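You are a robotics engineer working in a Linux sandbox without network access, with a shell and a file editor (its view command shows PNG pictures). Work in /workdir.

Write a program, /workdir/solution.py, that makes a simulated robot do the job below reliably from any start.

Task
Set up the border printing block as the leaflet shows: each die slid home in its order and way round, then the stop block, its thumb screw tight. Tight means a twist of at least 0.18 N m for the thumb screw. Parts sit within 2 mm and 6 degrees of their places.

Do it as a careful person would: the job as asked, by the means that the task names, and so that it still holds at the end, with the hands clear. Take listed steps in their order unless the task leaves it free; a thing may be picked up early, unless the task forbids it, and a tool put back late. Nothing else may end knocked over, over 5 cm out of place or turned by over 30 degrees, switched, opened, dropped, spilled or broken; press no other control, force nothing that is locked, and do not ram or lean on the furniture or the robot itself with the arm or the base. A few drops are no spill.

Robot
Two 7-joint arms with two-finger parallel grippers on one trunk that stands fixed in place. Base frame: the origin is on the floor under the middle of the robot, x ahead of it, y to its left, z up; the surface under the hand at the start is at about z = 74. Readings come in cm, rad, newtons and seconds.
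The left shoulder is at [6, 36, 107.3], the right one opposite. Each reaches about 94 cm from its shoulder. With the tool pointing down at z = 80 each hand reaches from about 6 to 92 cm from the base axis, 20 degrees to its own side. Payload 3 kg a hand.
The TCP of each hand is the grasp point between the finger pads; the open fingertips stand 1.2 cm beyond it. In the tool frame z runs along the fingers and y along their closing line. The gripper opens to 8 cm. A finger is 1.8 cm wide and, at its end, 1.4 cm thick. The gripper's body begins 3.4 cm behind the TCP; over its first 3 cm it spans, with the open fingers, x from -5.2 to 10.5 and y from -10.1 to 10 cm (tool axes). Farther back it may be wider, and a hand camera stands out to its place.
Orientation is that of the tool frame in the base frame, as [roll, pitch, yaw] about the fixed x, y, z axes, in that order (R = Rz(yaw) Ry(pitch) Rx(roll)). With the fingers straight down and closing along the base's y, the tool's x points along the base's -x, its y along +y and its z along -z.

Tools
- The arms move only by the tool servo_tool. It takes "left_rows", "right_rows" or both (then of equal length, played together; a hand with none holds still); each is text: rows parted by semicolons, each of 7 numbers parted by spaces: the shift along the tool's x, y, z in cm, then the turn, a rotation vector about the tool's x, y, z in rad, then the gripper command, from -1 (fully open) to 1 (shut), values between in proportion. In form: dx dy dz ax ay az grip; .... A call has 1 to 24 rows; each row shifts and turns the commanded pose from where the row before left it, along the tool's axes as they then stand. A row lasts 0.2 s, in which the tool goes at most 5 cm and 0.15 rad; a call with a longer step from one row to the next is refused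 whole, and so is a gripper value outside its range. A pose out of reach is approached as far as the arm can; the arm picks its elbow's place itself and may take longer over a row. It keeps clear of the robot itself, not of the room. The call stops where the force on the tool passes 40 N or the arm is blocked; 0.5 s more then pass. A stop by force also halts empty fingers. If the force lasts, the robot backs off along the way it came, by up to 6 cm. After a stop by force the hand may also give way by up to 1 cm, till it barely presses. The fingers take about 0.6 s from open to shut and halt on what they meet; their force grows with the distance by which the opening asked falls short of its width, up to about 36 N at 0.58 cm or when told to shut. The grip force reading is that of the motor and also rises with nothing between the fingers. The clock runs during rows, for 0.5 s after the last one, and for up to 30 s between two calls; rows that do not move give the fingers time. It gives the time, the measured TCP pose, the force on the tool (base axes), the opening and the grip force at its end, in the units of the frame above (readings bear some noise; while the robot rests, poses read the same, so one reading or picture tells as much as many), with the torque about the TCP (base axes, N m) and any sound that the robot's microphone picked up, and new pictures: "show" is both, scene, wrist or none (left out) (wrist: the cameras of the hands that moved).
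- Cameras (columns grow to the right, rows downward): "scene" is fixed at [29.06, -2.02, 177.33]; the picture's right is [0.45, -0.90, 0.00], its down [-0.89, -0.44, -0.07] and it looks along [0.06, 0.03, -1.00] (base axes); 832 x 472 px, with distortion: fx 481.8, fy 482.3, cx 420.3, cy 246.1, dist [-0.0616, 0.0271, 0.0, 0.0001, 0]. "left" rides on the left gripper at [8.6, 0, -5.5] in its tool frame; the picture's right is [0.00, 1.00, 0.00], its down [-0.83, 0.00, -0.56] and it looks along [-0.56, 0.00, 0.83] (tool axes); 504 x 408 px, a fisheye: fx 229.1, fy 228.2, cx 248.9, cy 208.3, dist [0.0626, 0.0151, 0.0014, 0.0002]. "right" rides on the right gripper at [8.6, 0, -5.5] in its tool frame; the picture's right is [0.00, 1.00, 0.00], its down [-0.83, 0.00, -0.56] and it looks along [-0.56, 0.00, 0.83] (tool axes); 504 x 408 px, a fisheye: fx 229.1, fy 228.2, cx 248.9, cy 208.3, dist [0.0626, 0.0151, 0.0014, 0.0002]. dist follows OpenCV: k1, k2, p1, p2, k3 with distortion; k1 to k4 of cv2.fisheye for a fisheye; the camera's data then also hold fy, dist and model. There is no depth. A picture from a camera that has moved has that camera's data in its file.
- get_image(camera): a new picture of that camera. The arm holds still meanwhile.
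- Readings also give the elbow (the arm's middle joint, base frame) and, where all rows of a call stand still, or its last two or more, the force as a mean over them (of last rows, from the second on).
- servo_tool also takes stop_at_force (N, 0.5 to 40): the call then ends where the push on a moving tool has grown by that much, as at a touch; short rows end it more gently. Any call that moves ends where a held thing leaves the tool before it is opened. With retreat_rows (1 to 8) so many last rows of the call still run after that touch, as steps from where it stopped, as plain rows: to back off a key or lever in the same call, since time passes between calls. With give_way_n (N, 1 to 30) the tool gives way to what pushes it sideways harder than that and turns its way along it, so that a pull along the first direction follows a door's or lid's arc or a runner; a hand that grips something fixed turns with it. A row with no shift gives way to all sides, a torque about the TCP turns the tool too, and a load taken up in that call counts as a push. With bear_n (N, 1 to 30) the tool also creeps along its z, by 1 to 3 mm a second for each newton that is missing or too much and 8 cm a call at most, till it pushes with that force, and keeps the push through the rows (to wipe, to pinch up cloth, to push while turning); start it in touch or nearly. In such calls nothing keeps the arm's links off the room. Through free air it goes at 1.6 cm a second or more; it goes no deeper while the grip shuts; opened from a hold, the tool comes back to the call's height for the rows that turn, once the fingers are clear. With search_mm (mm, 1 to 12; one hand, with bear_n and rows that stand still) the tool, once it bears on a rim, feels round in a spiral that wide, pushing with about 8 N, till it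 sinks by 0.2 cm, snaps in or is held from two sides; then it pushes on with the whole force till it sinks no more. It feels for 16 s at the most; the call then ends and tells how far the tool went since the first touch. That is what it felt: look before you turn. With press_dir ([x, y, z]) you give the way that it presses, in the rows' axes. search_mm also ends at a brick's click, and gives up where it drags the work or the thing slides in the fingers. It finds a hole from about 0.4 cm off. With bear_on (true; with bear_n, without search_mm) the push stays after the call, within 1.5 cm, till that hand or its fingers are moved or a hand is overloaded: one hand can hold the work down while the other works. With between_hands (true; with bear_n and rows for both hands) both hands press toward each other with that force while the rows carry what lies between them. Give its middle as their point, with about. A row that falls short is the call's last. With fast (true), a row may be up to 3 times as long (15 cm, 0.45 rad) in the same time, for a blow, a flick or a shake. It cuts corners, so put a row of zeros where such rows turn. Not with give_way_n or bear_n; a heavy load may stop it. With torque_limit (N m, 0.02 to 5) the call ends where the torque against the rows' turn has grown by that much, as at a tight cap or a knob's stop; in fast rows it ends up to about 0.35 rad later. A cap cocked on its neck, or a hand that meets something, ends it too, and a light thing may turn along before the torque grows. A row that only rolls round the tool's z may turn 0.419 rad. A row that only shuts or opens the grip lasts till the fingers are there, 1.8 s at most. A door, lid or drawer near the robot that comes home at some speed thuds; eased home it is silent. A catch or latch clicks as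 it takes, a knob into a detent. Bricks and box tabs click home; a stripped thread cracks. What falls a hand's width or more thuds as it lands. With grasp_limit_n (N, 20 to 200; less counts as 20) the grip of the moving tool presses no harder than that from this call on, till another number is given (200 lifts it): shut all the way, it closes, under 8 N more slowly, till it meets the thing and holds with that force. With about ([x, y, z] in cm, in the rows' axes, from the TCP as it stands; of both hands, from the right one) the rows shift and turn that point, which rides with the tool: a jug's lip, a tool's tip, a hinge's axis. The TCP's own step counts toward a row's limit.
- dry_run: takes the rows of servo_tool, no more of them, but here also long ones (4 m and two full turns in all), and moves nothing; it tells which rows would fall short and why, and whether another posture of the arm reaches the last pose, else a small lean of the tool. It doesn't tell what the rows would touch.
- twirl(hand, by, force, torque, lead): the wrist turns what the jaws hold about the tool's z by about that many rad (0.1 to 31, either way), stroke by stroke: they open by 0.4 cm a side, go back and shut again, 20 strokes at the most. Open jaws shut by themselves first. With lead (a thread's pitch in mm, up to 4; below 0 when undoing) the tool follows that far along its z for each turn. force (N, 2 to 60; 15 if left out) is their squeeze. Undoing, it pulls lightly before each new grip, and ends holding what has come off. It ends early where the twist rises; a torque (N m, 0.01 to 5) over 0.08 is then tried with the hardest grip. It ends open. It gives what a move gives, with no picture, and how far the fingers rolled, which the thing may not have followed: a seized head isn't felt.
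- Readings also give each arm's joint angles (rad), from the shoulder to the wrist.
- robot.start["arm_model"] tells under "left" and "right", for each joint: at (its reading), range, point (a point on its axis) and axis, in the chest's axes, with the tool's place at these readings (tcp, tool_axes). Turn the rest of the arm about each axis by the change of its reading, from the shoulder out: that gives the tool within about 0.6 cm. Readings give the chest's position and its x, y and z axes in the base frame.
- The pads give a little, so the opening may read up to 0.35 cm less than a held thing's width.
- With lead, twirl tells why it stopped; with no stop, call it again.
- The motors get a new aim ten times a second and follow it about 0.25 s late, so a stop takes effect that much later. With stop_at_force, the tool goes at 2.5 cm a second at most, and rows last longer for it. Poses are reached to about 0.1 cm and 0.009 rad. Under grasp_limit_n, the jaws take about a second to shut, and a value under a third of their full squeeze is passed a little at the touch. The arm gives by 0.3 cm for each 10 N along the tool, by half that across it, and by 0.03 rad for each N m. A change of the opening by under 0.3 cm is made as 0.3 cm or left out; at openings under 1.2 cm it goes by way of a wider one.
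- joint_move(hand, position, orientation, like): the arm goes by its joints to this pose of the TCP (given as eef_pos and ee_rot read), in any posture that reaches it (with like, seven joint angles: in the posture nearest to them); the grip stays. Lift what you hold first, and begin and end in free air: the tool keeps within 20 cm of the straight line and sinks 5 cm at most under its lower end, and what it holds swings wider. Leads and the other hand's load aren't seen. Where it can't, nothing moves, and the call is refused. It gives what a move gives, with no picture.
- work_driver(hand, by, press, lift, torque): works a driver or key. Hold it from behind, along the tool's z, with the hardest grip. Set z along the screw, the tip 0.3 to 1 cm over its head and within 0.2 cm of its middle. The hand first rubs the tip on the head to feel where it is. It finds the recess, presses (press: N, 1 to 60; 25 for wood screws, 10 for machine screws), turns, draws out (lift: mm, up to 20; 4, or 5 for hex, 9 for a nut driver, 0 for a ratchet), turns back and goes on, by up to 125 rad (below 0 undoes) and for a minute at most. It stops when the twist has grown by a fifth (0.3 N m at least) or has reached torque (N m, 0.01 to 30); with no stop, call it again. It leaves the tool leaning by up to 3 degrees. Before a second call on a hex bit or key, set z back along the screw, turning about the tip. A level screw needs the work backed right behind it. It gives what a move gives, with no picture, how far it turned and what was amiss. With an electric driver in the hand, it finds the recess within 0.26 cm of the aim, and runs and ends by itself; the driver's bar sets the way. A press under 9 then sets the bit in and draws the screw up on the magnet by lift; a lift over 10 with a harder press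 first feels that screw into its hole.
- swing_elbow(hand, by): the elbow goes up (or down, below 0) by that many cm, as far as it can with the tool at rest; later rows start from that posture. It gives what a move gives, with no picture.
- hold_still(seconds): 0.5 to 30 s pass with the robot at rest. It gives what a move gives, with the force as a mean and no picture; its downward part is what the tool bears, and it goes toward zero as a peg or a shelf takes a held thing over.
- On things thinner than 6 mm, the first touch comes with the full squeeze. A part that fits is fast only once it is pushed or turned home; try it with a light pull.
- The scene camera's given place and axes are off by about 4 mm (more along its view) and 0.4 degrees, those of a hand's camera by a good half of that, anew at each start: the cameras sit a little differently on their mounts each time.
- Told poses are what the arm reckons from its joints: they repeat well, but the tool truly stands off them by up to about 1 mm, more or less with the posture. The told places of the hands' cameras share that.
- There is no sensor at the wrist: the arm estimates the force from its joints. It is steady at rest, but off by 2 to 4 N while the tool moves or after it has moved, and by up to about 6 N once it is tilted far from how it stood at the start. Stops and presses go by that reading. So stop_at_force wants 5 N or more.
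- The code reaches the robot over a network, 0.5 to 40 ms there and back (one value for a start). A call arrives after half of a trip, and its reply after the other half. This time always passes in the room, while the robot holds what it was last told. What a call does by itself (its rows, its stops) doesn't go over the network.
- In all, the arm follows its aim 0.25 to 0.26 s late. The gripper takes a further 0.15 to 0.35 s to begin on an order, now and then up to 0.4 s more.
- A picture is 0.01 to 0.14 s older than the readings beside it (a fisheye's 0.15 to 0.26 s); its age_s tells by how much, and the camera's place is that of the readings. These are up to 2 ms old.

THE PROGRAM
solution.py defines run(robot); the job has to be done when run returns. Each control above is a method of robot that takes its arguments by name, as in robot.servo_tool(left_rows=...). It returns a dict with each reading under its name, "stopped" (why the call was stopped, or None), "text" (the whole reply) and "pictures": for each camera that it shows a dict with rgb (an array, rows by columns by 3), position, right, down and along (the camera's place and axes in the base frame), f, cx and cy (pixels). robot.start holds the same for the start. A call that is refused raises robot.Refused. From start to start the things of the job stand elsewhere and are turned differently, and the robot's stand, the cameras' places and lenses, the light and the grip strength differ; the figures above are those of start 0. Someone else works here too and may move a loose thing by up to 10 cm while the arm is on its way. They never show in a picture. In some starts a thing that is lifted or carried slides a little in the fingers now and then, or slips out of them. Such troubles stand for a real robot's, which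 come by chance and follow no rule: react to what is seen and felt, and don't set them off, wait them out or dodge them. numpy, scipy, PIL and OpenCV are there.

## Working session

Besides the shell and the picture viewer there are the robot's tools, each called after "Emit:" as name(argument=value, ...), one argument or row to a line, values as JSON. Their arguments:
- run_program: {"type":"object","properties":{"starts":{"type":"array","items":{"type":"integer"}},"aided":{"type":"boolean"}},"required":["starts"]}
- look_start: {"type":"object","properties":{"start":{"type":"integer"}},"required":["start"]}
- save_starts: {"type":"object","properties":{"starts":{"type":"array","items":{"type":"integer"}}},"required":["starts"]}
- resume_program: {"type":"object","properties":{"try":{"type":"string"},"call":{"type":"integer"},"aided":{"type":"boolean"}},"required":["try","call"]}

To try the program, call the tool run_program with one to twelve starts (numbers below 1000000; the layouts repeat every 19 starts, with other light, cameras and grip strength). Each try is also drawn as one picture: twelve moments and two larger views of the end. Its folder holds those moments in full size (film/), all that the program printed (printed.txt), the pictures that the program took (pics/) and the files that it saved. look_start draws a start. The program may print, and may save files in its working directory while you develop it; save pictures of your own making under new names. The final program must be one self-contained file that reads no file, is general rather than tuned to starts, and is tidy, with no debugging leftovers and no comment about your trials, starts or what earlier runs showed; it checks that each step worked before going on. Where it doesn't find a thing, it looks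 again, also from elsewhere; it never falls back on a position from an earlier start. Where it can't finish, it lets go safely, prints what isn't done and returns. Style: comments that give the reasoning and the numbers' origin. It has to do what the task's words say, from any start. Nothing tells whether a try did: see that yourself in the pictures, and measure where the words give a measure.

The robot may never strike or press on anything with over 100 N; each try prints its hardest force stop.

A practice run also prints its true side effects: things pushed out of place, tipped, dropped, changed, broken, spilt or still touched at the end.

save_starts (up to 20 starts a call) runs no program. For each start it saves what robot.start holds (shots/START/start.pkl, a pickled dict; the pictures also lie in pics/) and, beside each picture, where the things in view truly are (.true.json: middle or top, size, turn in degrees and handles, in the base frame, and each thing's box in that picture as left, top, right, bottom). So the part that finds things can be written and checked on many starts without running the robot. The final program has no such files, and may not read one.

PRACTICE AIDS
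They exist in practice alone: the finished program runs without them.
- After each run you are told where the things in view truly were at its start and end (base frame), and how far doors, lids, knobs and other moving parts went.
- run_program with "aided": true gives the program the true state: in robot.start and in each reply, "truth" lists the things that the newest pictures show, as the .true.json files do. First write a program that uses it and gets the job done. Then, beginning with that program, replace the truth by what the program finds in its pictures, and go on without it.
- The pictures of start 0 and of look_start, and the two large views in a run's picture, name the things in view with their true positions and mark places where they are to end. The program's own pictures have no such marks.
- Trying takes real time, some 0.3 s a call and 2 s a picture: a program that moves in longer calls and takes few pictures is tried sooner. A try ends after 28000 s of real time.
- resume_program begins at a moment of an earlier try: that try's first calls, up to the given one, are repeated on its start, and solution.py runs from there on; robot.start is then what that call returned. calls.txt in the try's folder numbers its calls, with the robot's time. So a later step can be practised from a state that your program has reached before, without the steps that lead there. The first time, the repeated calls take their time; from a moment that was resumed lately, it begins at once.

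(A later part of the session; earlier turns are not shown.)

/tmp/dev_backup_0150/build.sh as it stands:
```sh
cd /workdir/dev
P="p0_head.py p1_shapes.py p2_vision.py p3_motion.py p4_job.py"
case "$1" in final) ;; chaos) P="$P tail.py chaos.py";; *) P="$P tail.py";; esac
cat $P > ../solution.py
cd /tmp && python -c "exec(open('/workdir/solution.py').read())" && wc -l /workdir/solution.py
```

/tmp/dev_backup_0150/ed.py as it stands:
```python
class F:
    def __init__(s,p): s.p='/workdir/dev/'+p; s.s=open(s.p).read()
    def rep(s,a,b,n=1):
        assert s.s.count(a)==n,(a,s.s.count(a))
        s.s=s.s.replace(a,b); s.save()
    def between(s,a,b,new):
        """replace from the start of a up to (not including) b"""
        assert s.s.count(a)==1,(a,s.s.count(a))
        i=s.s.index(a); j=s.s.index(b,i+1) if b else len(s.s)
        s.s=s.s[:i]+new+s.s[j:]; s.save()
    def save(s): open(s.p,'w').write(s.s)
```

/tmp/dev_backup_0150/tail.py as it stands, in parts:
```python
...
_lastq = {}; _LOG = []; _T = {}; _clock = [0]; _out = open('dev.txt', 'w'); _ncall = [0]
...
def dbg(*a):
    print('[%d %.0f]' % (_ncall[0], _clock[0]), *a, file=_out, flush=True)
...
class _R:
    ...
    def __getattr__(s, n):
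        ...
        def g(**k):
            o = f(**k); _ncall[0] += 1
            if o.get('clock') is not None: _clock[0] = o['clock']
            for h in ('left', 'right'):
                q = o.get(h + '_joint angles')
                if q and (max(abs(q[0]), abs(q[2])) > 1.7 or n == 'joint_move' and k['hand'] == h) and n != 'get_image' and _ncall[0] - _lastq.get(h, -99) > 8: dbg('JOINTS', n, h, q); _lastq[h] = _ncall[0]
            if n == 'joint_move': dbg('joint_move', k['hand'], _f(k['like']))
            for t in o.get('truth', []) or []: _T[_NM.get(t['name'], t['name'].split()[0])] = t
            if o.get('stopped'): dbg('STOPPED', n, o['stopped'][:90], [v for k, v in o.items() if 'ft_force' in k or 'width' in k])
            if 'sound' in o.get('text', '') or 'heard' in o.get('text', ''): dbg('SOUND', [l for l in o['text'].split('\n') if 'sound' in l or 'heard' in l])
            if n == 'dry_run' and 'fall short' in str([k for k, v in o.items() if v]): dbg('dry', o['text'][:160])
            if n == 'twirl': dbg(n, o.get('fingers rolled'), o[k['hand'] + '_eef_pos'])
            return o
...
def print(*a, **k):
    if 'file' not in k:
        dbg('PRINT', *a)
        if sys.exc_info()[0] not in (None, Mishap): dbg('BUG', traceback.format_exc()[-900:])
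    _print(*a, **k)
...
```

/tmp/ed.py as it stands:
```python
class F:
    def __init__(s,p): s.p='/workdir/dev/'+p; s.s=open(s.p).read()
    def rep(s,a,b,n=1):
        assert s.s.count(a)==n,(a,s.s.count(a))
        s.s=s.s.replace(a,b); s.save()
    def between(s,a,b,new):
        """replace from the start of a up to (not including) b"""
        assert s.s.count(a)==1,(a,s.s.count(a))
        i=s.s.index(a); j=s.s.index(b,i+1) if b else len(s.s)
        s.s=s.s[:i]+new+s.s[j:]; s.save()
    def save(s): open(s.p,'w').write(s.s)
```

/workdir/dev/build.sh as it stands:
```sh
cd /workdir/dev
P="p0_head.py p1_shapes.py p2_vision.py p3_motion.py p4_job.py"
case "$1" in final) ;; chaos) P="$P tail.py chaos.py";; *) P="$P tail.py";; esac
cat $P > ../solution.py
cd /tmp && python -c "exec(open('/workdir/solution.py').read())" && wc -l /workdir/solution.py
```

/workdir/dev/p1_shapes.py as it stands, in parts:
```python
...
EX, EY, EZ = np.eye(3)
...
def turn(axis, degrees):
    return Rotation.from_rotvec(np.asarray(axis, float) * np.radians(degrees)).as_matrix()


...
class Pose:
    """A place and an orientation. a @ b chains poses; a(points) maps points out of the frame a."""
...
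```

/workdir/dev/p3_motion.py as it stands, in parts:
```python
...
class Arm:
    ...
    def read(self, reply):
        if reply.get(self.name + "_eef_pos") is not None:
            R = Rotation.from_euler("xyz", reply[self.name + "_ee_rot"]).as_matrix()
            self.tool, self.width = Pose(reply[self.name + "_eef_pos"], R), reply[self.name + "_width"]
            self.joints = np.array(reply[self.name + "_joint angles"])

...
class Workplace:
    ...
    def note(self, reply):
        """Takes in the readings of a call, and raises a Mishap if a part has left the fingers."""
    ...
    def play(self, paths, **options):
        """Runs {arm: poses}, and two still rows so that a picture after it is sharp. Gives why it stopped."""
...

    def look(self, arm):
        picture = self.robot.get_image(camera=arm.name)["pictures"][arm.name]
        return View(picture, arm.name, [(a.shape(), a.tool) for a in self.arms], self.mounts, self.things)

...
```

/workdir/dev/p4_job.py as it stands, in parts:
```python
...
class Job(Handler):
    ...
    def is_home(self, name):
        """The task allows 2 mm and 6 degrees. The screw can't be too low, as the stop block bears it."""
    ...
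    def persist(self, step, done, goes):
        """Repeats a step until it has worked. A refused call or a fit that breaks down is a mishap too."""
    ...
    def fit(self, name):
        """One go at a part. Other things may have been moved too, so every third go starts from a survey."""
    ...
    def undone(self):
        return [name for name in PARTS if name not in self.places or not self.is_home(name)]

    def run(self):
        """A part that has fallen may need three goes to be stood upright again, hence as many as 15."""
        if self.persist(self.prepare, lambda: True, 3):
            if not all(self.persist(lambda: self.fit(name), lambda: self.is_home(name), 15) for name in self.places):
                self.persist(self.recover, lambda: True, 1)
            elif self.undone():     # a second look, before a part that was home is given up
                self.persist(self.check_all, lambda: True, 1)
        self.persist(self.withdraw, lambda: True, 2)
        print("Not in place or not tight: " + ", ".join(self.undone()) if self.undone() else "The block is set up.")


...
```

```bash
cd /workdir; python - <<'E'
import glob,re
for f in sorted(glob.glob('runs/0[23]*/dev.txt')):
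    out=[];st=''
    for l in open(f):
        if 'STOPPED twirl' in l: st='H' if 'too hard' in l else 'T' if 'twist' in l else '?'
        m=re.match(r'\[\d+ \d+\] twirl ([\d.]+)',l)
        if m: out.append('%.1f%s'%(float(m[1]),st)); st=''
        if 'hold_holder' in l and out: out.append('|')
    if out: print(f[5:16].replace('_start','/'),' '.join(out))
E
grep -n "def tighten" -A42 dev/p4_job.py | sed -n 20,43p
```

```text
020/53 12.5 12.5 12.5 3.5T 4.6T
020/54 12.5 12.5 12.5 10.4T 1.3T
020/55 9.2 12.5 12.5 10.9 6.6T 12.5
020/56 12.5 12.5 12.5 12.1T 3.4T
024/52 12.5 12.5 12.5 3.7T 0.3T
024/57 12.5 12.5 12.5 3.1T 2.6T
024/58 12.5 12.5 12.5 0.7T 7.5T
025/61 9.1 12.5 12.5 10.4T 11.3
025/63 12.5 12.5 12.5 3.6T 8.4T
025/64 12.5 12.5 12.5 2.6T 12.5
025/65 9.6 12.5 12.5 5.8H 3.9T
026/60 12.5 12.5 12.5 12.5 7.8 6.8T 12.5
026/62 12.5 12.5 12.5 10.6T 12.5
026/66 12.5 12.5 12.5 7.2 8.0 11.1 9.1T
026/67 12.5 12.5 12.5 7.4T 12.5
026/68 12.5 12.5 12.5 10.8T 12.5
026/69 12.5 12.5 12.5 12.5 4.5T 12.5
026/70 12.5 12.5 12.5 3.1T 10.8
026/71 12.5 12.5 12.5 9.4T 7.5T
027/67 12.5 12.5 12.5 9.1T 3.7T
027/72 12.5 12.5 12.5 11.8 3.4T 3.0T
027/73 12.5 12.5 12.5 3.1T 5.3T
027/74 9.2 12.5 12.5 3.8T 8.8 | 4.6T 12.5
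027/75 12.5 12.5 12.5 12.5 11.6 7.8T 12.5
027/76 12.5 12.5 12.5 7.0T 2.2T
029/82 12.5 12.5 12.5 4.3H 0.3T
030/83 12.5 12.5 12.5 4.6T 3.6T
030/84 12.5 12.5 12.5 7.3T 12.5
030/85 12.5 12.5 12.5 9.4 12.5 12.5 12.5 | 9.4 12.5 2.7T 12.5
030/86 12.5 12.5 12.5 12.5 8.5T 12.5
030/87 12.5 12.5 12.5 3.8T 10.5T
030/88 12.5 12.5 12.5 12.5 10.2 3.0T 11.9
030/90 12.5 12.5 12.5 5.3T 10.1T
737-        self.creep(driver, on_head(0.3), 0.3)
738-        # It has 6 turns of 1 mm to go, and each call makes 2. The twist is felt to about 0.1 N m, so 0.3 is
739-        # asked for the task's 0.18, and one more call follows in case it was felt too early.
740-        felt = 0
741-        for _ in range(7):
742-            grip_at(0.2)
743-            stopped = self.note(self.robot.twirl(hand=driver.name, by=12.5, force=15, torque=0.3, lead=1.0))
744-            if stopped and "twist" not in stopped and "too hard" not in stopped:
745-                raise Mishap(f"the screw can't be turned: {stopped}")
746-            felt += bool(stopped or felt)
747-            if felt == 2:
748-                break
749-        if felt:
750-            # A last nip in the full grip, which slips at about 0.4 N m (over 30 N of friction at 1.3 cm).
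751-            grip_at(0.05)
752-            self.fingers(driver, 0)
753-            self.tight = abs(driver.width - 2 * HEAD_RADIUS) < 0.3
754-            self.play({driver: driver.through([driver.tool.nudged(0.25 * np.eye(6)[5])], 1, 2)})
755-        self.let_go(driver)
756-        self.let_go(helper)
757-        self.park(helper)
758-
759-    def check_all(self):
760-        """Measures every part from both sides of the block; from there the screw's height shows to 1 mm."""
```

```bash
cd /workdir/dev; python - <<'E'
exec(open('/workdir/dev/ed.py').read())
f=F('p4_job.py')
f.rep('''        # asked for the task's 0.18, and one more call follows in case it was felt too early.
        felt = 0
        for _ in range(7):
''','''        # asked for the task's 0.18; and in case it was felt too early, one more call follows, and five in all.
        felt = 0
        for count in range(1, 8):
''')
f.rep('''            if felt == 2:
''','''            if felt >= 2 and count >= 5:
''')
f.rep('''            if not all(self.persist(lambda: self.fit(name), lambda: self.is_home(name), 15) for name in self.places):
''','''            fitted = (self.persist(lambda: self.fit(name), lambda: self.is_home(name), 15) for name in self.places)
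            if not all(fitted):
''')
f.rep('''        print("Not in place or not tight: " + ", ".join(self.undone()) if self.undone() else "The block is set up.")
''','''        undone = ", ".join(self.undone())
        print("Not in place or not tight: " + undone if undone else "The block is set up.")
''')
f=F('tail.py')
f.rep('''            if n == 'twirl': dbg(''','''            if n == 'twirl': _lastq['tw'] = _ncall[0], k['hand']
            if n == 'servo_tool' and 0 < _ncall[0] - _lastq.get('tw', (-99,))[0] < 8 and _lastq['tw'][1] + '_rows' in k:
                h = _lastq['tw'][1]; dbg('TORQUE', o[h + '_torque'], 'w', o[h + '_width'], 'yaw', o[h + '_ee_rot'][2], 'rows', k[h + '_rows'].count(';') + 1)
            if n == 'twirl': dbg(''')
E
sh build.sh
```

```text
2152 /workdir/solution.py
```

Emit:
run_program(
  starts=[91,92,93,94],
  aided=true,
)

```text
start 91: the program ran to its end; ended at 1238 s after 525 calls; force stops 0; side effects: none; picture: runs/031_start91/film.png
truly, at the start (base frame, cm): lotus die middle [32.1, -13.3, 76.2], turned 150.0 degrees; fish die middle [32.5, 7.5, 76.2], turned 146.0 degrees; elephant die middle [41.4, -19.4, 76.2], turned 22.0 degrees; leaf die middle [27.4, -1.8, 76.2], turned -164.0 degrees; sun die middle [25.4, 9.7, 76.2], turned -140.0 degrees; stop block middle [55.3, 2.3, 75.5], turned -119.0 degrees; thumb screw middle [54.4, 15.5, 76.1], turned 154.0 degrees; die holder middle [44.5, 6.0, 76.0], turned -90.0 degrees; screw rest middle [34.5, 34.0, 75.7], turned -90.0 degrees; printing block leaflet middle [75.2, 0.3, 87.3], turned -83.0 degrees; grey project board middle [41.5, 6.0, 74.4], turned -90.0 degrees
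truly, at the end (base frame, cm): lotus die middle [44.5, 16.5, 77.6], turned -89.0 degrees; fish die middle [44.6, 13.3, 77.6], turned -89.0 degrees; elephant die middle [44.6, 10.1, 77.6], turned -89.0 degrees; leaf die middle [44.6, 6.9, 77.6], turned -90.0 degrees; sun die middle [44.6, 3.7, 77.6], turned 90.0 degrees; stop block middle [44.7, -0.8, 76.9], turned -89.0 degrees; thumb screw middle [44.7, -2.3, 77.1], turned 81.0 degrees; screw rest middle [34.6, 34.0, 75.7], turned -90.0 degrees
The leaflet shows: lotus, fish, elephant, leaf, sun
Trouble: row 1 steps farther than a row can; nothing moved
The block is set up.
clock 1237.7 calls 524 views 84

start 92: the program ran to its end; ended at 929 s after 439 calls; force stops 0; side effects: none; picture: runs/031_start92/film.png
truly, at the start (base frame, cm): lotus die middle [47.6, -19.3, 76.2], turned 23.0 degrees; fish die middle [45.4, 3.1, 76.2], turned -96.0 degrees; elephant die middle [49.3, -28.5, 76.2], turned -42.0 degrees; leaf die middle [38.8, 4.8, 76.2], turned -25.0 degrees; sun die middle [62.1, -5.0, 76.2], turned 102.0 degrees; stop block middle [38.9, -5.4, 75.5], turned 60.0 degrees; thumb screw middle [38.9, 26.8, 76.1], turned 99.0 degrees; die holder middle [54.5, 1.0, 76.0], turned -90.0 degrees; grey project board middle [51.5, 1.0, 74.4], turned -90.0 degrees; screw rest middle [44.5, 29.0, 75.7], turned -90.0 degrees; printing block leaflet middle [85.3, -7.0, 87.3], turned -107.0 degrees
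truly, at the end (base frame, cm): lotus die middle [54.6, 10.9, 77.6], turned -91.0 degrees; fish die middle [54.6, 7.7, 77.6], turned -91.0 degrees; elephant die middle [54.6, 4.5, 77.6], turned -91.0 degrees; leaf die middle [54.5, 1.3, 77.6], turned -91.0 degrees; sun die middle [54.5, -1.9, 77.6], turned 89.0 degrees; stop block middle [54.4, -6.4, 76.9], turned -90.0 degrees; thumb screw middle [54.4, -7.8, 77.1], turned 83.0 degrees; screw rest middle [44.5, 29.0, 75.7], turned -90.0 degrees
The leaflet shows: lotus, fish, elephant, leaf, sun
Trouble: the lotus slipped out
Trouble: the hand met something on its way down to the leaf
The block is set up.
clock 929.2 calls 439 views 87

start 93: the program ran to its end; ended at 1016 s after 419 calls; force stops 0; side effects: none; picture: runs/031_start93/film.png
truly, at the start (base frame, cm): lotus die middle [56.2, -21.9, 76.2], turned 60.0 degrees; fish die middle [52.7, 17.0, 76.2], turned 52.0 degrees; elephant die middle [54.0, -36.4, 76.2], turned 95.0 degrees; leaf die middle [45.7, 14.9, 76.2], turned -109.0 degrees; sun die middle [41.7, 21.0, 76.2], turned 114.0 degrees; stop block middle [48.3, -1.9, 75.5], turned -179.0 degrees; thumb screw middle [52.6, 29.2, 76.1], turned 174.0 degrees; screw rest middle [49.5, 24.0, 75.7], turned -90.0 degrees; die holder middle [59.5, -4.0, 76.0], turned -90.0 degrees; grey project board middle [56.5, -4.0, 74.4], turned -90.0 degrees; printing block leaflet middle [88.3, -11.7, 87.3], turned -96.0 degrees
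truly, at the end (base frame, cm): lotus die middle [59.6, 6.1, 77.6], turned -89.0 degrees; fish die middle [59.6, 2.8, 77.6], turned -89.0 degrees; elephant die middle [59.7, -0.4, 77.6], turned -89.0 degrees; leaf die middle [59.7, -3.6, 77.6], turned -89.0 degrees; sun die middle [59.7, -6.8, 77.6], turned 91.0 degrees; stop block middle [59.8, -11.4, 76.9], turned -88.0 degrees; thumb screw middle [59.8, -12.7, 77.1], turned 61.0 degrees; screw rest middle [49.6, 24.0, 75.7], turned -90.0 degrees
The leaflet shows: lotus, fish, elephant, leaf, sun
The block is set up.
clock 1015.6 calls 419 views 80

start 94: the program ran to its end; ended at 961 s after 401 calls; force stops 0; side effects: none; picture: runs/031_start94/film.png
truly, at the start (base frame, cm): lotus die middle [45.0, -28.1, 76.2], turned -34.0 degrees; fish die middle [64.0, 27.4, 76.2], turned -37.0 degrees; elephant die middle [44.8, -34.8, 76.2], turned -86.0 degrees; leaf die middle [42.7, 9.6, 76.2], turned 158.0 degrees; sun die middle [56.1, 31.5, 75.9], turned 13.0 degrees; stop block middle [63.6, -9.5, 75.5], turned 43.0 degrees; thumb screw middle [39.5, 3.4, 76.1], turned 118.0 degrees; screw rest middle [44.5, 24.0, 75.7], turned -90.0 degrees; die holder middle [54.5, -4.0, 76.0], turned -90.0 degrees; grey project board middle [51.5, -4.0, 74.4], turned -90.0 degrees; printing block leaflet middle [83.2, -14.9, 87.3], turned -101.0 degrees
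truly, at the end (base frame, cm): lotus die middle [54.6, 6.2, 77.6], turned -90.0 degrees; fish die middle [54.6, 3.0, 77.6], turned -90.0 degrees; elephant die middle [54.6, -0.2, 77.6], turned -90.0 degrees; leaf die middle [54.6, -3.4, 77.6], turned -90.0 degrees; sun die middle [54.6, -6.6, 77.6], turned -90.0 degrees; stop block middle [54.6, -11.2, 76.9], turned -90.0 degrees; thumb screw middle [54.6, -12.6, 77.1], turned 61.0 degrees; screw rest middle [44.5, 24.0, 75.7], turned -90.0 degrees
The leaflet shows: lotus, fish, elephant, leaf, sun
The block is set up.
clock 960.6 calls 401 views 81
```

```bash
cd /workdir; for s in 91 92 93 94; do echo == $s; grep -E "TORQUE|\] twirl" runs/031_start$s/dev.txt | tail -7 | cut -c1-100; done; echo; grep -B5 -A16 "steps farther" runs/031_start91/dev.txt | cut -c1-150 | grep -v "track_holder\|JOINTS" | head -24; echo; grep -B5 -A6 "met something" runs/031_start92/dev.txt | cut -c1-170
```

```text
== 91
[503 1199] TORQUE [-0.4, 0.14, 0.02] w 3.96 yaw -1.562 rows 13
[504 1201] TORQUE [-0.4, 0.11, 0.01] w 3.96 yaw -1.562 rows 7
[505 1203] TORQUE [-0.3, -0.07, -0.13] w 3.96 yaw -1.562 rows 7
[506 1204] TORQUE [-0.2, -0.25, -0.21] w 2.48 yaw -1.562 rows 1
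[507 1207] TORQUE [-0.17, 0.49, 0.18] w 2.48 yaw -1.81 rows 10
[508 1208] TORQUE [-0.2, 0.19, 0.17] w 3.89 yaw -1.81 rows 1
[509 1211] TORQUE [-0.3, 0.03, -0.13] w 3.89 yaw -1.81 rows 13
== 92
[418 890] TORQUE [0.07, -0.07, -0.21] w 3.88 yaw -1.578 rows 10
[419 892] TORQUE [0.11, -0.04, -0.22] w 3.88 yaw -1.586 rows 7
[420 894] TORQUE [-0.01, -0.02, -0.19] w 3.88 yaw -1.578 rows 7
[421 895] TORQUE [0.05, -0.13, -0.15] w 2.45 yaw -1.576 rows 1
[422 898] TORQUE [-0.2, -0.27, -0.2] w 2.48 yaw -1.829 rows 10
[423 899] TORQUE [-0.04, 0.05, -0.24] w 3.88 yaw -1.829 rows 1
[424 902] TORQUE [0.12, 0.06, -0.38] w 3.88 yaw -1.829 rows 13
== 93
[397 974] TORQUE [0.09, -0.17, 0.0] w 3.86 yaw -1.796 rows 24
[398 976] TORQUE [0.04, -0.24, 0.08] w 3.86 yaw -1.565 rows 5
[399 978] TORQUE [0.03, -0.27, 0.08] w 3.86 yaw -1.557 rows 7
[400 980] TORQUE [0.04, -0.2, 0.1] w 3.86 yaw -1.557 rows 7
[401 981] TORQUE [0.05, -0.05, 0.09] w 2.48 yaw -1.557 rows 1
[402 984] TORQUE [0.05, -0.21, -0.06] w 2.48 yaw -1.812 rows 10
[403 985] TORQUE [0.12, -0.15, 0.02] w 3.89 yaw -1.812 rows 1
== 94
[380 921] TORQUE [0.01, 0.03, -0.13] w 3.84 yaw -1.567 rows 17
[381 923] TORQUE [-0.06, 0.09, -0.1] w 3.84 yaw -1.576 rows 7
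[382 925] TORQUE [0.23, 0.16, -0.09] w 3.84 yaw -1.576 rows 7
[383 926] TORQUE [0.16, 0.38, 0.06] w 2.46 yaw -1.576 rows 1
[384 929] TORQUE [-0.09, 0.12, -0.05] w 2.46 yaw -1.824 rows 10
[385 930] TORQUE [0.01, 0.17, 0.08] w 3.86 yaw -1.824 rows 1
[386 933] TORQUE [0.11, 0.37, 0.0] w 3.86 yaw -1.824 rows 13

[425 859] TORQUE [-0.44, 0.07, -0.13] w 3.96 yaw -1.564 rows 7
[426 861] TORQUE [-0.39, 0.1, -0.09] w 3.96 yaw -1.564 rows 7
[427 921] twirl 9.599 [44.62, -2.36, 79.51]
[428 923] TORQUE [-0.14, 0.17, -0.15] w 3.85 yaw 0.941 rows 24
[428 923] PRINT Trouble: row 1 steps farther than a row can; nothing moved
[428 923] BUG , line 2011, in fit_screw
    self.tighten(driver, helper)
    ~~~~~~~~~~~~^^^^^^^^^^^^^^^^
  File "solution.py", line 1971, in tighten
    grip_at(0.2)
    ~~~~~~~^^^^^
  File "solution.py", line 1956, in grip_at
    self.move(driver, on_head(height))
    ~~~~~~~~~^^^^^^^^^^^^^^^^^^^^^^^^^
  File "solution.py", line 1112, in move
    stopped = self.play({arm: arm.through(list(goals), step, ease=True)})
  File "solution.py", line 1105, in play
    stopped = self.note(self.robot.servo_tool(**rows, **options))
                        ~~~~~~~~~~~~~~~~~~~~~^^^^^^^^^^^^^^^^^^^
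  File "solution.py", line 2091, in g
    o = f(**k); _ncall[0] += 1
           ~~~~~~~~~~~~^^

[209 361] track v50 True leaf [38.81, 4.86, 74.8] [-25.4, -0.0, -0.0] ERR [0.01, 0.06, -0.0] yaw -25.0 tilt 0 1.27 (0.7s)
[210 361] plan leaf right direct True cost 0.0 open 5.2 tool [38.81, 4.87, 77.35] [-25.4, -0.0, 180.0] (0.0s)
[213 365] track v51 True leaf [38.8, 4.87, 74.8] [-25.6, -0.1, 0.0] ERR [-0.01, 0.07, -0.0] yaw -25.0 tilt 0 1.29 (1.1s)
[214 365] plan leaf right direct True cost 0.0 open 5.2 tool [38.79, 4.87, 77.35] [-25.6, -0.1, -180.0] (0.0s)
[216 370] STOPPED servo_tool stopped in row 11 (right hand): the force on the tool changed by as much as was asked; the [[0.7, -0.3, 0.6], 8.0, [0.2, -1.3, 2.3], 5.21]
[216 370] PRINT Trouble: the hand met something on its way down to the leaf
[218 375] recover  (0.0s)
[219 375] plan leaf right direct True cost 0.0 open 5.2 tool [38.79, 4.87, 77.35] [-25.6, -0.1, -180.0] (0.0s)
[223 378] spot v52 leaf [39.64, 10.08, 74.8] [-22.9, -0.0, 0.0] ERR [0.04, 0.08, -0.0] yaw -23.0 tilt 0 1.40 (0.8s)
[223 378] track v52 False leaf [39.64, 10.08, 74.8] [-22.9, -0.0, 0.0] ERR [0.04, 0.08, -0.0] yaw -23.0 tilt 0 1.40 (1.4s)
[224 378] plan leaf right direct True cost 0.0 open 5.2 tool [39.64, 10.08, 77.35] [-22.9, -0.0, -180.0] (0.0s)
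[228 382] track v53 True leaf [39.65, 10.04, 74.8] [-23.5, -0.0, -0.0] ERR [0.05, 0.04, -0.0] yaw -23.0 tilt 0 1.32 (0.7s)
```

```bash
cd /workdir; awk -F'[][ ]' '$2>=416 && $2<=440' runs/031_start91/dev.txt | grep -E "^\[" | grep -v BUG | cut -c1-130 | head -24; sed -n 426,431p runs/031_start91/calls.txt; grep -E "TORQUE|\] twirl" runs/031_start93/dev.txt | head -22 | cut -c1-80; sed -n 395,402p runs/031_start93/calls.txt
```

```text
[416 738] TORQUE [-0.32, -0.19, -0.17] w 3.89 yaw -1.565 rows 7
[417 780] JOINTS twirl right [-1.21, -1.044, 1.974, 2.218, 1.326, 0.969, 1.401]
[417 780] twirl 12.497 [44.62, -2.37, 79.19]
[418 785] TORQUE [-0.11, -0.23, -0.08] w 3.92 yaw -1.803 rows 24
[419 786] TORQUE [-0.09, 0.01, -0.06] w 3.92 yaw -1.564 rows 5
[420 788] TORQUE [-0.08, 0.03, -0.07] w 3.92 yaw -1.564 rows 7
[421 790] TORQUE [0.02, 0.13, -0.12] w 3.92 yaw -1.564 rows 7
[422 850] twirl 12.497 [44.59, -2.36, 79.4]
[423 856] TORQUE [-0.17, 0.14, -0.19] w 3.96 yaw -1.799 rows 24
[424 857] TORQUE [-0.45, -0.06, -0.06] w 3.96 yaw -1.564 rows 5
[425 859] TORQUE [-0.44, 0.07, -0.13] w 3.96 yaw -1.564 rows 7
[426 861] JOINTS servo_tool right [-1.407, -0.747, 2.201, 2.251, 1.049, 0.691, -1.56]
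[426 861] TORQUE [-0.39, 0.1, -0.09] w 3.96 yaw -1.564 rows 7
[427 921] twirl 9.599 [44.62, -2.36, 79.51]
[428 923] TORQUE [-0.14, 0.17, -0.15] w 3.85 yaw 0.941 rows 24
[428 923] PRINT Trouble: row 1 steps farther than a row can; nothing moved
[431 929] TORQUE [-0.12, 0.27, -0.04] w 5.26 yaw 0.942 rows 1
[432 930] TORQUE [-0.51, 0.08, -0.27] w 5.26 yaw 0.942 rows 13
[432 930] recover  (0.0s)
[435 934] dry right hand would fall short: row 1, 2 (row 1: joint 7 at its end (1 is at the shoulder); short by 0.7 cm and 1.257 r
[436 934] dry right hand would fall short: row 1, 2, 3 (row 1: joint 7 at its end (1 is at the shoulder); short by 2.7 cm and 1.25
[437 934] dry right hand would fall short: row 2, 3 (row 2: joint 7 at its end (1 is at the shoulder); short by 1.3 cm and 1.257 r
[438 934] dry right hand would fall short: row 2, 3, 4 (row 2: joint 7 at its end (1 is at the shoulder); short by 0.7 cm and 1.25
[439 934] dry right hand would fall short: row 1, 2, 3 (row 1: joint 7 at its end (1 is at the shoulder); short by 3.1 cm and 1.25
426 860.9 s servo_tool
427 921.0 s twirl
428 922.8 s servo_tool
429 923.9 s servo_tool
430 927.7 s servo_tool
431 928.6 s servo_tool
[374 692] twirl 12.497 [59.91, -12.63, 79.28]
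[375 694] TORQUE [0.02, 0.06, 0.05] w 3.89 yaw -1.555 rows 7
[376 695] TORQUE [-0.1, 0.09, -0.02] w 3.89 yaw -1.564 rows 7
[377 697] TORQUE [-0.06, 0.06, 0.03] w 3.89 yaw -1.564 rows 7
[378 739] twirl 12.497 [59.8, -12.69, 79.15]
[379 745] TORQUE [0.07, -0.06, -0.06] w 3.89 yaw -1.801 rows 24
[380 746] TORQUE [0.05, -0.05, -0.01] w 3.89 yaw -1.566 rows 5
[381 748] TORQUE [0.04, -0.02, 0.07] w 3.89 yaw -1.557 rows 7
[382 750] TORQUE [0.08, 0.01, 0.11] w 3.89 yaw -1.557 rows 7
[383 792] twirl 12.497 [59.85, -12.7, 79.09]
[384 797] TORQUE [-0.2, -0.07, 0.04] w 3.89 yaw -1.803 rows 24
[385 799] TORQUE [0.03, -0.13, 0.01] w 3.89 yaw -1.56 rows 5
[386 801] TORQUE [-0.09, -0.13, -0.01] w 3.89 yaw -1.56 rows 7
[387 850] twirl 12.497 [59.73, -12.72, 79.38]
[388 855] TORQUE [0.06, -0.13, 0.05] w 3.86 yaw -1.803 rows 24
[389 856] TORQUE [0.01, -0.12, -0.02] w 3.86 yaw -1.564 rows 5
[390 858] TORQUE [0.04, 0.06, -0.03] w 3.86 yaw -1.555 rows 7
[391 860] TORQUE [0.09, -0.06, -0.05] w 3.86 yaw -1.555 rows 7
[392 901] twirl 6.528 [59.79, -12.74, 79.35]
[393 904] TORQUE [0.22, -0.01, -0.07] w 3.86 yaw -1.562 rows 10
[394 906] TORQUE [0.18, -0.04, -0.08] w 3.86 yaw -1.562 rows 7
[395 907] TORQUE [0.17, 0.1, -0.1] w 3.86 yaw -1.555 rows 7
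395 907.4 s servo_tool
396 969.1 s twirl
397 974.5 s servo_tool
398 976.0 s servo_tool
399 977.9 s servo_tool
400 979.8 s servo_tool
401 981.1 s servo_tool
402 983.6 s servo_tool
```

```bash
cd /workdir/dev; python - <<'E'
exec(open('/workdir/dev/ed.py').read())
f=F('p4_job.py')
f.rep('''            stopped = self.note(self.robot.twirl(hand=driver.name, by=12.5, force=15, torque=0.3, lead=1.0))
''','''            stopped = self.twirl(driver, by=12.5, force=15, torque=0.3, lead=1.0)
''')
f=F('p3_motion.py')
f.rep('''    def look(self, arm):
''','''    def twirl(self, arm, **how):
        """Gives why it stopped. Its last stroke may be over half a turn, so the wrist goes back the same way."""
        before = arm.joints[6]
        stopped = self.note(self.robot.twirl(hand=arm.name, **how))
        back = np.degrees(before - arm.joints[6])
        self.play({arm: [arm.tool @ Pose(R=turn(EZ, a)) for a in np.linspace(0, back, int(abs(back) / 7) + 2)]})
        return stopped

    def look(self, arm):
''')
E
cat > /workdir/solution.py <<'E'
import numpy as np
def run(robot):
    def yaw():
        r = robot.get_image(camera='right')
        t = [t for t in r.get('truth', []) if 'thumb' in t['name']]
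        s = [t for t in r.get('truth', []) if 'stop' in t['name']]
        return (t and (t[0]['yaw'], t[0]['centre'][2])), (s and s[0]['yaw'])
    def rows(a, n, g, still=0, **k):
        r = robot.servo_tool(right_rows='; '.join(['0 0 0 0 0 %f %f' % (a, g)] * n + ['0 0 0 0 0 0 %f' % g] * still), **k)
        return r
    def show(tag, r):
        print(tag, 'Tz R %.2f L %.2f' % (r['right_torque'][2], r['left_torque'][2]), 'hand %.1f' % np.degrees(r['right_ee_rot'][2]), 'grip %.0f' % r['right_grip_force'], 'screw', yaw(), (r['stopped'] or '')[:110])
    show('before', rows(0, 1, 0.0, 2))
    show('shut', rows(0, 1, 1, 2))
    for i in range(4): show('nip 0.06', rows(0.03, 2, 1, 2))
    for lim in (0.2, 0.3, 0.45, 0.7):
        show('lim %.2f' % lim, rows(0.03, 8, 1, 0, torque_limit=lim))
        rows(0, 1, 0.0, 1); rows(-0.1, 2, 0.0, 1); rows(0, 1, 1, 1)
    for i in range(3): show('fast 0.3', rows(0.15, 2, 1, 2))
    for i in range(6): show('back 0.06', rows(-0.03, 2, 1, 2))
    for i in range(8): show('fwd 0.09', rows(0.03, 3, 1, 2))
E
```

```text
(no output)
```

Emit:
resume_program(
  try="031_start93",
  call=400,
  aided=true,
)

```text
start 93: the program ran to its end; ended at 1039 s after 66 calls; force stops 0; side effects: bb holder is still touched; bb screw is still touched; picture: runs/032_start93/film.png
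truly, at the start (base frame, cm): lotus die middle [56.2, -21.9, 76.2], turned 60.0 degrees; fish die middle [52.7, 17.0, 76.2], turned 52.0 degrees; elephant die middle [54.0, -36.4, 76.2], turned 95.0 degrees; leaf die middle [45.7, 14.9, 76.2], turned -109.0 degrees; sun die middle [41.7, 21.0, 76.2], turned 114.0 degrees; stop block middle [48.3, -1.9, 75.5], turned -179.0 degrees; thumb screw middle [52.6, 29.2, 76.1], turned 174.0 degrees; screw rest middle [49.5, 24.0, 75.7], turned -90.0 degrees; die holder middle [59.5, -4.0, 76.0], turned -90.0 degrees; grey project board middle [56.5, -4.0, 74.4], turned -90.0 degrees; printing block leaflet middle [88.3, -11.7, 87.3], turned -96.0 degrees
truly, at the end (base frame, cm): lotus die middle [59.6, 6.1, 77.6], turned -90.0 degrees; fish die middle [59.5, 2.9, 77.6], turned -90.0 degrees; elephant die middle [59.6, -0.4, 77.6], turned -90.0 degrees; leaf die middle [59.6, -3.6, 77.6], turned -90.0 degrees; sun die middle [59.5, -6.8, 77.6], turned 90.0 degrees; stop block middle [59.6, -11.4, 76.9], turned -89.0 degrees; thumb screw middle [59.5, -12.7, 77.1], turned 59.0 degrees; die holder middle [59.5, -2.9, 76.0], turned -90.0 degrees; grey project board middle [56.6, -4.0, 74.4], turned -90.0 degrees; screw rest middle [49.6, 24.0, 75.7], turned -90.0 degrees; printing block leaflet middle [88.3, -11.7, 87.3], turned -96.0 degrees
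before Tz R 0.10 L -0.18 hand -89.2 grip 0 screw ((61.0, 77.1), -88.0) 
shut Tz R 0.08 L -0.25 hand -89.1 grip 25 screw ((61.0, 77.1), -88.0) 
nip 0.06 Tz R 0.18 L -0.18 hand -92.6 grip 25 screw ((61.0, 77.1), -88.0) 
nip 0.06 Tz R 0.13 L -0.11 hand -96.1 grip 25 screw ((61.0, 77.1), -88.0) 
nip 0.06 Tz R 0.00 L -0.23 hand -99.7 grip 25 screw ((61.0, 77.1), -88.0) 
nip 0.06 Tz R 0.04 L -0.29 hand -103.3 grip 25 screw ((61.0, 77.1), -88.0) 
lim 0.20 Tz R -0.18 L -0.20 hand -110.6 grip 26 screw ((60.0, 77.1), -88.0) stopped in row 5 (right hand): the torque grew by the amount asked; the commanded pose is now the measured one
lim 0.30 Tz R 0.17 L -0.32 hand -112.2 grip 26 screw ((60.0, 77.1), -89.0) 
lim 0.45 Tz R 0.23 L -0.45 hand -114.7 grip 25 screw ((59.0, 77.1), -89.0) 
lim 0.70 Tz R 0.35 L -0.06 hand -117.1 grip 25 screw ((59.0, 77.1), -89.0) 
fast 0.3 Tz R 0.36 L -0.36 hand -122.8 grip 24 screw ((59.0, 77.1), -89.0) 
fast 0.3 Tz R 0.11 L -0.27 hand -140.1 grip 25 screw ((59.0, 77.1), -89.0) 
fast 0.3 Tz R 0.27 L -0.42 hand -157.0 grip 25 screw ((59.0, 77.1), -89.0) 
back 0.06 Tz R -0.05 L -0.30 hand -154.2 grip 26 screw ((59.0, 77.1), -89.0) 
back 0.06 Tz R -0.05 L -0.32 hand -151.0 grip 25 screw ((59.0, 77.1), -89.0) 
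back 0.06 Tz R 0.08 L -0.12 hand -147.2 grip 25 screw ((59.0, 77.1), -89.0) 
back 0.06 Tz R 0.14 L 0.03 hand -143.7 grip 25 screw ((60.0, 77.1), -88.0) 
back 0.06 Tz R 0.04 L -0.22 hand -140.3 grip 25 screw ((60.0, 77.1), -88.0) 
back 0.06 Tz R 0.22 L -0.36 hand -137.0 grip 25 screw ((60.0, 77.1), -89.0) 
fwd 0.09 Tz R 0.15 L -0.37 hand -141.8 grip 25 screw ((59.0, 77.1), -89.0) 
fwd 0.09 Tz R 0.10 L -0.34 hand -147.0 grip 25 screw ((59.0, 77.1), -89.0) 
fwd 0.09 Tz R 0.30 L -0.22 hand -152.1 grip 25 screw ((59.0, 77.1), -89.0) 
fwd 0.09 Tz R 0.24 L -0.34 hand -157.0 grip 25 screw ((59.0, 77.1), -89.0) 
fwd 0.09 Tz R 0.23 L -0.31 hand -162.4 grip 25 screw ((59.0, 77.1), -89.0) 
fwd 0.09 Tz R 0.22 L -0.56 hand -167.7 grip 25 screw ((59.0, 77.1), -89.0) 
fwd 0.09 Tz R 0.22 L -0.59 hand -172.8 grip 24 screw ((59.0, 77.1), -89.0) 
fwd 0.09 Tz R 0.35 L -0.44 hand -178.0 grip 24 screw ((59.0, 77.1), -89.0)
```

```bash
cd /workdir/dev; grep -h "too hard" ../runs/*/dev.txt | grep -o "at about [0-9.]* N" | sort | uniq -c; python - <<'E'
exec(open('/workdir/dev/ed.py').read())
f=F('p4_job.py')
f.rep('''            # A last nip in the full grip, which slips at about 0.4 N m (over 30 N of friction at 1.3 cm).
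''','''            # A last nip in the full grip, until the pads slip on the knurl: the most that the fingers can give.
''')
E
sh build.sh final; awk 'length > 115 {print FILENAME":"FNR": "length}' p[0-4]_*.py; grep -n -i "truth\|open(\|pickle\|debug\|trial\|earlier\|dbg\|chaos" ../solution.py; cp ../solution.py final_033.py; sed -n '/def tighten/,/def check_all/p' p4_job.py | tail -27
```

```text
      2 at about 0.26 N
      1 at about 0.28 N
2083 /workdir/solution.py
        self.move(driver, on_head(2.8), step=1)
        if not self.track("screw", [self.look(driver)]) or not self.seated("screw"):
            raise Mishap("the screw is not in its hole")
        self.move(driver, on_head(2.1), step=1)
        self.creep(driver, on_head(0.3), 0.3)
        # It has 6 turns of 1 mm to go, and each call makes 2. The twist is felt to about 0.1 N m, so 0.3 is
        # asked for the task's 0.18; and in case it was felt too early, one more call follows, and five in all.
        felt = 0
        for count in range(1, 8):
            grip_at(0.2)
            stopped = self.twirl(driver, by=12.5, force=15, torque=0.3, lead=1.0)
            if stopped and "twist" not in stopped and "too hard" not in stopped:
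                raise Mishap(f"the screw can't be turned: {stopped}")
            felt += bool(stopped or felt)
            if felt >= 2 and count >= 5:
                break
        if felt:
            # A last nip in the full grip, until the pads slip on the knurl: the most that the fingers can give.
            grip_at(0.05)
            self.fingers(driver, 0)
            self.tight = abs(driver.width - 2 * HEAD_RADIUS) < 0.3
            self.play({driver: driver.through([driver.tool.nudged(0.25 * np.eye(6)[5])], 1, 2)})
        self.let_go(driver)
        self.let_go(helper)
        self.park(helper)

    def check_all(self):
```

Emit:
run_program(
  starts=[95,96,97,98,99,100],
)

```text
start 95: the program ran to its end; ended at 1103 s after 483 calls; force stops 0; side effects: none; picture: runs/033_start95/film.png
truly, at the start (base frame, cm): lotus die middle [48.3, -21.5, 76.2], turned 140.0 degrees; fish die middle [40.9, 16.7, 76.2], turned -114.0 degrees; elephant die middle [39.7, -26.4, 76.2], turned 4.0 degrees; leaf die middle [39.2, 1.3, 76.2], turned -129.0 degrees; sun die middle [48.0, 25.8, 76.2], turned 96.0 degrees; stop block middle [63.3, -25.0, 75.5], turned -121.0 degrees; thumb screw middle [38.6, 8.4, 76.1], turned -86.0 degrees; screw rest middle [39.5, 29.0, 75.7], turned -90.0 degrees; die holder middle [49.5, 1.0, 76.0], turned -90.0 degrees; grey project board middle [46.5, 1.0, 74.4], turned -90.0 degrees; printing block leaflet middle [80.4, -2.1, 87.3], turned -93.0 degrees
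truly, at the end (base frame, cm): lotus die middle [49.6, 11.0, 77.6], turned -91.0 degrees; fish die middle [49.6, 7.8, 77.6], turned -91.0 degrees; elephant die middle [49.5, 4.6, 77.6], turned -91.0 degrees; leaf die middle [49.5, 1.4, 77.6], turned -91.0 degrees; sun die middle [49.4, -1.8, 77.6], turned 89.0 degrees; stop block middle [49.4, -6.3, 76.9], turned -91.0 degrees; thumb screw middle [49.4, -7.8, 77.1], turned -90.0 degrees; screw rest middle [39.6, 29.0, 75.7], turned -90.0 degrees
The leaflet shows: lotus, fish, elephant, leaf, sun
Trouble: the stop slipped out
Trouble: the screw slipped out
Trouble: the screw slipped out
The block is set up.

start 96: the program ran to its end; ended at 1389 s after 517 calls; force stops 0; side effects: none; picture: runs/033_start96/film.png
truly, at the start (base frame, cm): lotus die middle [52.2, -20.6, 76.2], turned 63.0 degrees; fish die middle [68.9, 21.5, 76.2], turned 152.0 degrees; elephant die middle [45.6, -7.7, 76.2], turned -24.0 degrees; leaf die middle [41.3, 9.9, 76.2], turned 71.0 degrees; sun die middle [73.8, 0.5, 76.0], turned -96.0 degrees; stop block middle [51.5, 7.2, 75.5], turned -43.0 degrees; thumb screw middle [45.7, 33.4, 76.1], turned 22.0 degrees; die holder middle [59.5, 11.0, 76.0], turned -90.0 degrees; grey project board middle [56.5, 11.0, 74.4], turned -90.0 degrees; screw rest middle [49.5, 39.0, 75.7], turned -90.0 degrees; printing block leaflet middle [90.5, 10.6, 87.3], turned -83.0 degrees
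truly, at the end (base frame, cm): lotus die middle [59.5, 23.1, 77.6], turned -91.0 degrees; fish die middle [59.5, 19.9, 77.6], turned -91.0 degrees; elephant die middle [59.4, 16.7, 77.6], turned -91.0 degrees; leaf die middle [59.4, 13.5, 77.6], turned -91.0 degrees; sun die middle [59.3, 10.3, 77.6], turned -91.0 degrees; stop block middle [59.3, 5.7, 76.9], turned -92.0 degrees; thumb screw middle [59.3, 4.3, 77.1], turned 63.0 degrees; screw rest middle [49.6, 39.0, 75.7], turned -90.0 degrees
The leaflet shows: lotus, fish, elephant, leaf, sun
Trouble: the leaf slipped out
Trouble: the leaf drags the holder along
Trouble: the sun slipped out
The block is set up.

start 97: the program ran to its end; ended at 993 s after 430 calls; force stops 0; side effects: none; picture: runs/033_start97/film.png
truly, at the start (base frame, cm): lotus die middle [54.8, -21.9, 76.2], turned 46.0 degrees; fish die middle [77.2, 18.6, 76.2], turned -119.0 degrees; elephant die middle [59.1, -14.4, 76.2], turned -1.0 degrees; leaf die middle [75.8, 8.3, 76.2], turned -15.0 degrees; sun die middle [48.3, 38.9, 76.2], turned -71.0 degrees; stop block middle [46.2, -8.5, 75.5], turned 8.0 degrees; thumb screw middle [59.4, 36.8, 76.1], turned -132.0 degrees; screw rest middle [54.5, 34.0, 75.7], turned -90.0 degrees; die holder middle [64.5, 6.0, 76.0], turned -90.0 degrees; grey project board middle [61.5, 6.0, 74.4], turned -90.0 degrees; printing block leaflet middle [93.5, 1.2, 87.3], turned -84.0 degrees
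truly, at the end (base frame, cm): lotus die middle [64.6, 15.4, 77.6], turned -90.0 degrees; fish die middle [64.6, 12.2, 77.6], turned -90.0 degrees; elephant die middle [64.6, 9.0, 77.6], turned -90.0 degrees; leaf die middle [64.6, 5.8, 77.6], turned -90.0 degrees; sun die middle [64.6, 2.6, 77.6], turned -90.0 degrees; stop block middle [64.7, -2.0, 76.9], turned -89.0 degrees; thumb screw middle [64.7, -3.4, 77.1], turned 88.0 degrees; screw rest middle [54.6, 34.0, 75.7], turned -90.0 degrees
The leaflet shows: lotus, fish, elephant, leaf, sun
The block is set up.

start 98: the program ran to its end; ended at 996 s after 428 calls; force stops 0; side effects: none; picture: runs/033_start98/film.png
truly, at the start (base frame, cm): lotus die middle [38.2, -35.6, 76.2], turned -105.0 degrees; fish die middle [29.3, 9.8, 76.1], turned -82.0 degrees; elephant die middle [44.2, -25.6, 76.2], turned 155.0 degrees; leaf die middle [38.1, 9.4, 76.2], turned -120.0 degrees; sun die middle [57.4, -3.3, 76.2], turned 117.0 degrees; stop block middle [56.7, -31.5, 75.5], turned -157.0 degrees; thumb screw middle [59.4, 5.1, 76.1], turned 83.0 degrees; printing block leaflet middle [78.2, -5.2, 87.3], turned -84.0 degrees; die holder middle [49.5, -4.0, 76.0], turned -90.0 degrees; grey project board middle [46.5, -4.0, 74.4], turned -90.0 degrees; screw rest middle [39.5, 24.0, 75.7], turned -90.0 degrees
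truly, at the end (base frame, cm): lotus die middle [49.7, 6.2, 77.6], turned -90.0 degrees; fish die middle [49.6, 3.0, 77.6], turned -90.0 degrees; elephant die middle [49.6, -0.2, 77.6], turned -90.0 degrees; leaf die middle [49.6, -3.4, 77.6], turned -90.0 degrees; sun die middle [49.5, -6.6, 77.6], turned 90.0 degrees; stop block middle [49.5, -11.1, 76.9], turned -90.0 degrees; thumb screw middle [49.6, -12.6, 77.1], turned 82.0 degrees; screw rest middle [39.5, 24.0, 75.7], turned -90.0 degrees
The leaflet shows: lotus, fish, elephant, leaf, sun
The block is set up.

start 99: the program ran to its end; ended at 983 s after 417 calls; force stops 0; side effects: none; picture: runs/033_start99/film.png
truly, at the start (base frame, cm): lotus die middle [37.1, -30.9, 76.2], turned 114.0 degrees; fish die middle [54.4, 23.4, 76.2], turned 8.0 degrees; elephant die middle [48.2, -20.9, 76.2], turned -19.0 degrees; leaf die middle [45.8, 11.3, 76.2], turned 167.0 degrees; sun die middle [61.8, 10.2, 76.2], turned 179.0 degrees; stop block middle [57.5, -21.0, 75.5], turned -39.0 degrees; thumb screw middle [32.7, -2.2, 76.1], turned 19.0 degrees; screw rest middle [39.5, 24.0, 75.7], turned -90.0 degrees; die holder middle [49.5, -4.0, 76.0], turned -90.0 degrees; grey project board middle [46.5, -4.0, 74.4], turned -90.0 degrees; printing block leaflet middle [79.7, -6.1, 87.3], turned -88.0 degrees
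truly, at the end (base frame, cm): lotus die middle [49.6, 6.7, 77.6], turned -91.0 degrees; fish die middle [49.6, 3.5, 77.6], turned -90.0 degrees; elephant die middle [49.6, 0.3, 77.6], turned -91.0 degrees; leaf die middle [49.5, -2.9, 77.6], turned -91.0 degrees; sun die middle [49.5, -6.1, 77.6], turned 89.0 degrees; stop block middle [49.4, -10.7, 76.9], turned -91.0 degrees; thumb screw middle [49.4, -12.1, 77.1], turned 91.0 degrees; screw rest middle [39.6, 24.0, 75.7], turned -90.0 degrees
The leaflet shows: lotus, fish, elephant, leaf, sun
The block is set up.

start 100: the program ran to its end; ended at 1079 s after 442 calls; force stops 0; side effects: none; picture: runs/033_start100/film.png
truly, at the start (base frame, cm): lotus die middle [36.1, -23.5, 76.2], turned -46.0 degrees; fish die middle [33.7, 17.9, 76.2], turned 144.0 degrees; elephant die middle [41.3, -15.8, 76.2], turned -108.0 degrees; leaf die middle [55.8, 16.2, 76.2], turned 1.0 degrees; sun die middle [60.3, 26.4, 76.2], turned -87.0 degrees; stop block middle [36.0, 11.5, 75.5], turned -173.0 degrees; thumb screw middle [42.5, 16.7, 76.1], turned -177.0 degrees; die holder middle [49.5, 6.0, 76.0], turned -90.0 degrees; screw rest middle [39.5, 34.0, 75.7], turned -90.0 degrees; grey project board middle [46.5, 6.0, 74.4], turned -90.0 degrees; printing block leaflet middle [81.3, 3.5, 87.3], turned -74.0 degrees
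truly, at the end (base frame, cm): lotus die middle [49.4, 15.8, 77.6], turned -91.0 degrees; fish die middle [49.4, 12.6, 77.6], turned -91.0 degrees; elephant die middle [49.3, 9.4, 77.6], turned -91.0 degrees; leaf die middle [49.2, 6.2, 77.6], turned -91.0 degrees; sun die middle [49.1, 3.0, 77.6], turned -91.0 degrees; stop block middle [49.1, -1.6, 76.9], turned -91.0 degrees; thumb screw middle [49.0, -3.0, 77.1], turned 86.0 degrees; screw rest middle [39.5, 34.0, 75.7], turned -90.0 degrees
The leaflet shows: lotus, fish, elephant, leaf, sun
Trouble: the sun has slid too far in the fingers
The block is set up.
```

```bash
cd /workdir; cmp solution.py dev/final_033.py && echo same; ls runs | tail -8; ls runs/033_start95/pics | tail -5
```

```text
same
031_start94
032_start93
033_start100
033_start95
033_start96
033_start97
033_start98
033_start99
477_right.png
525_right.json
525_right.png
530_right.json
530_right.png
```

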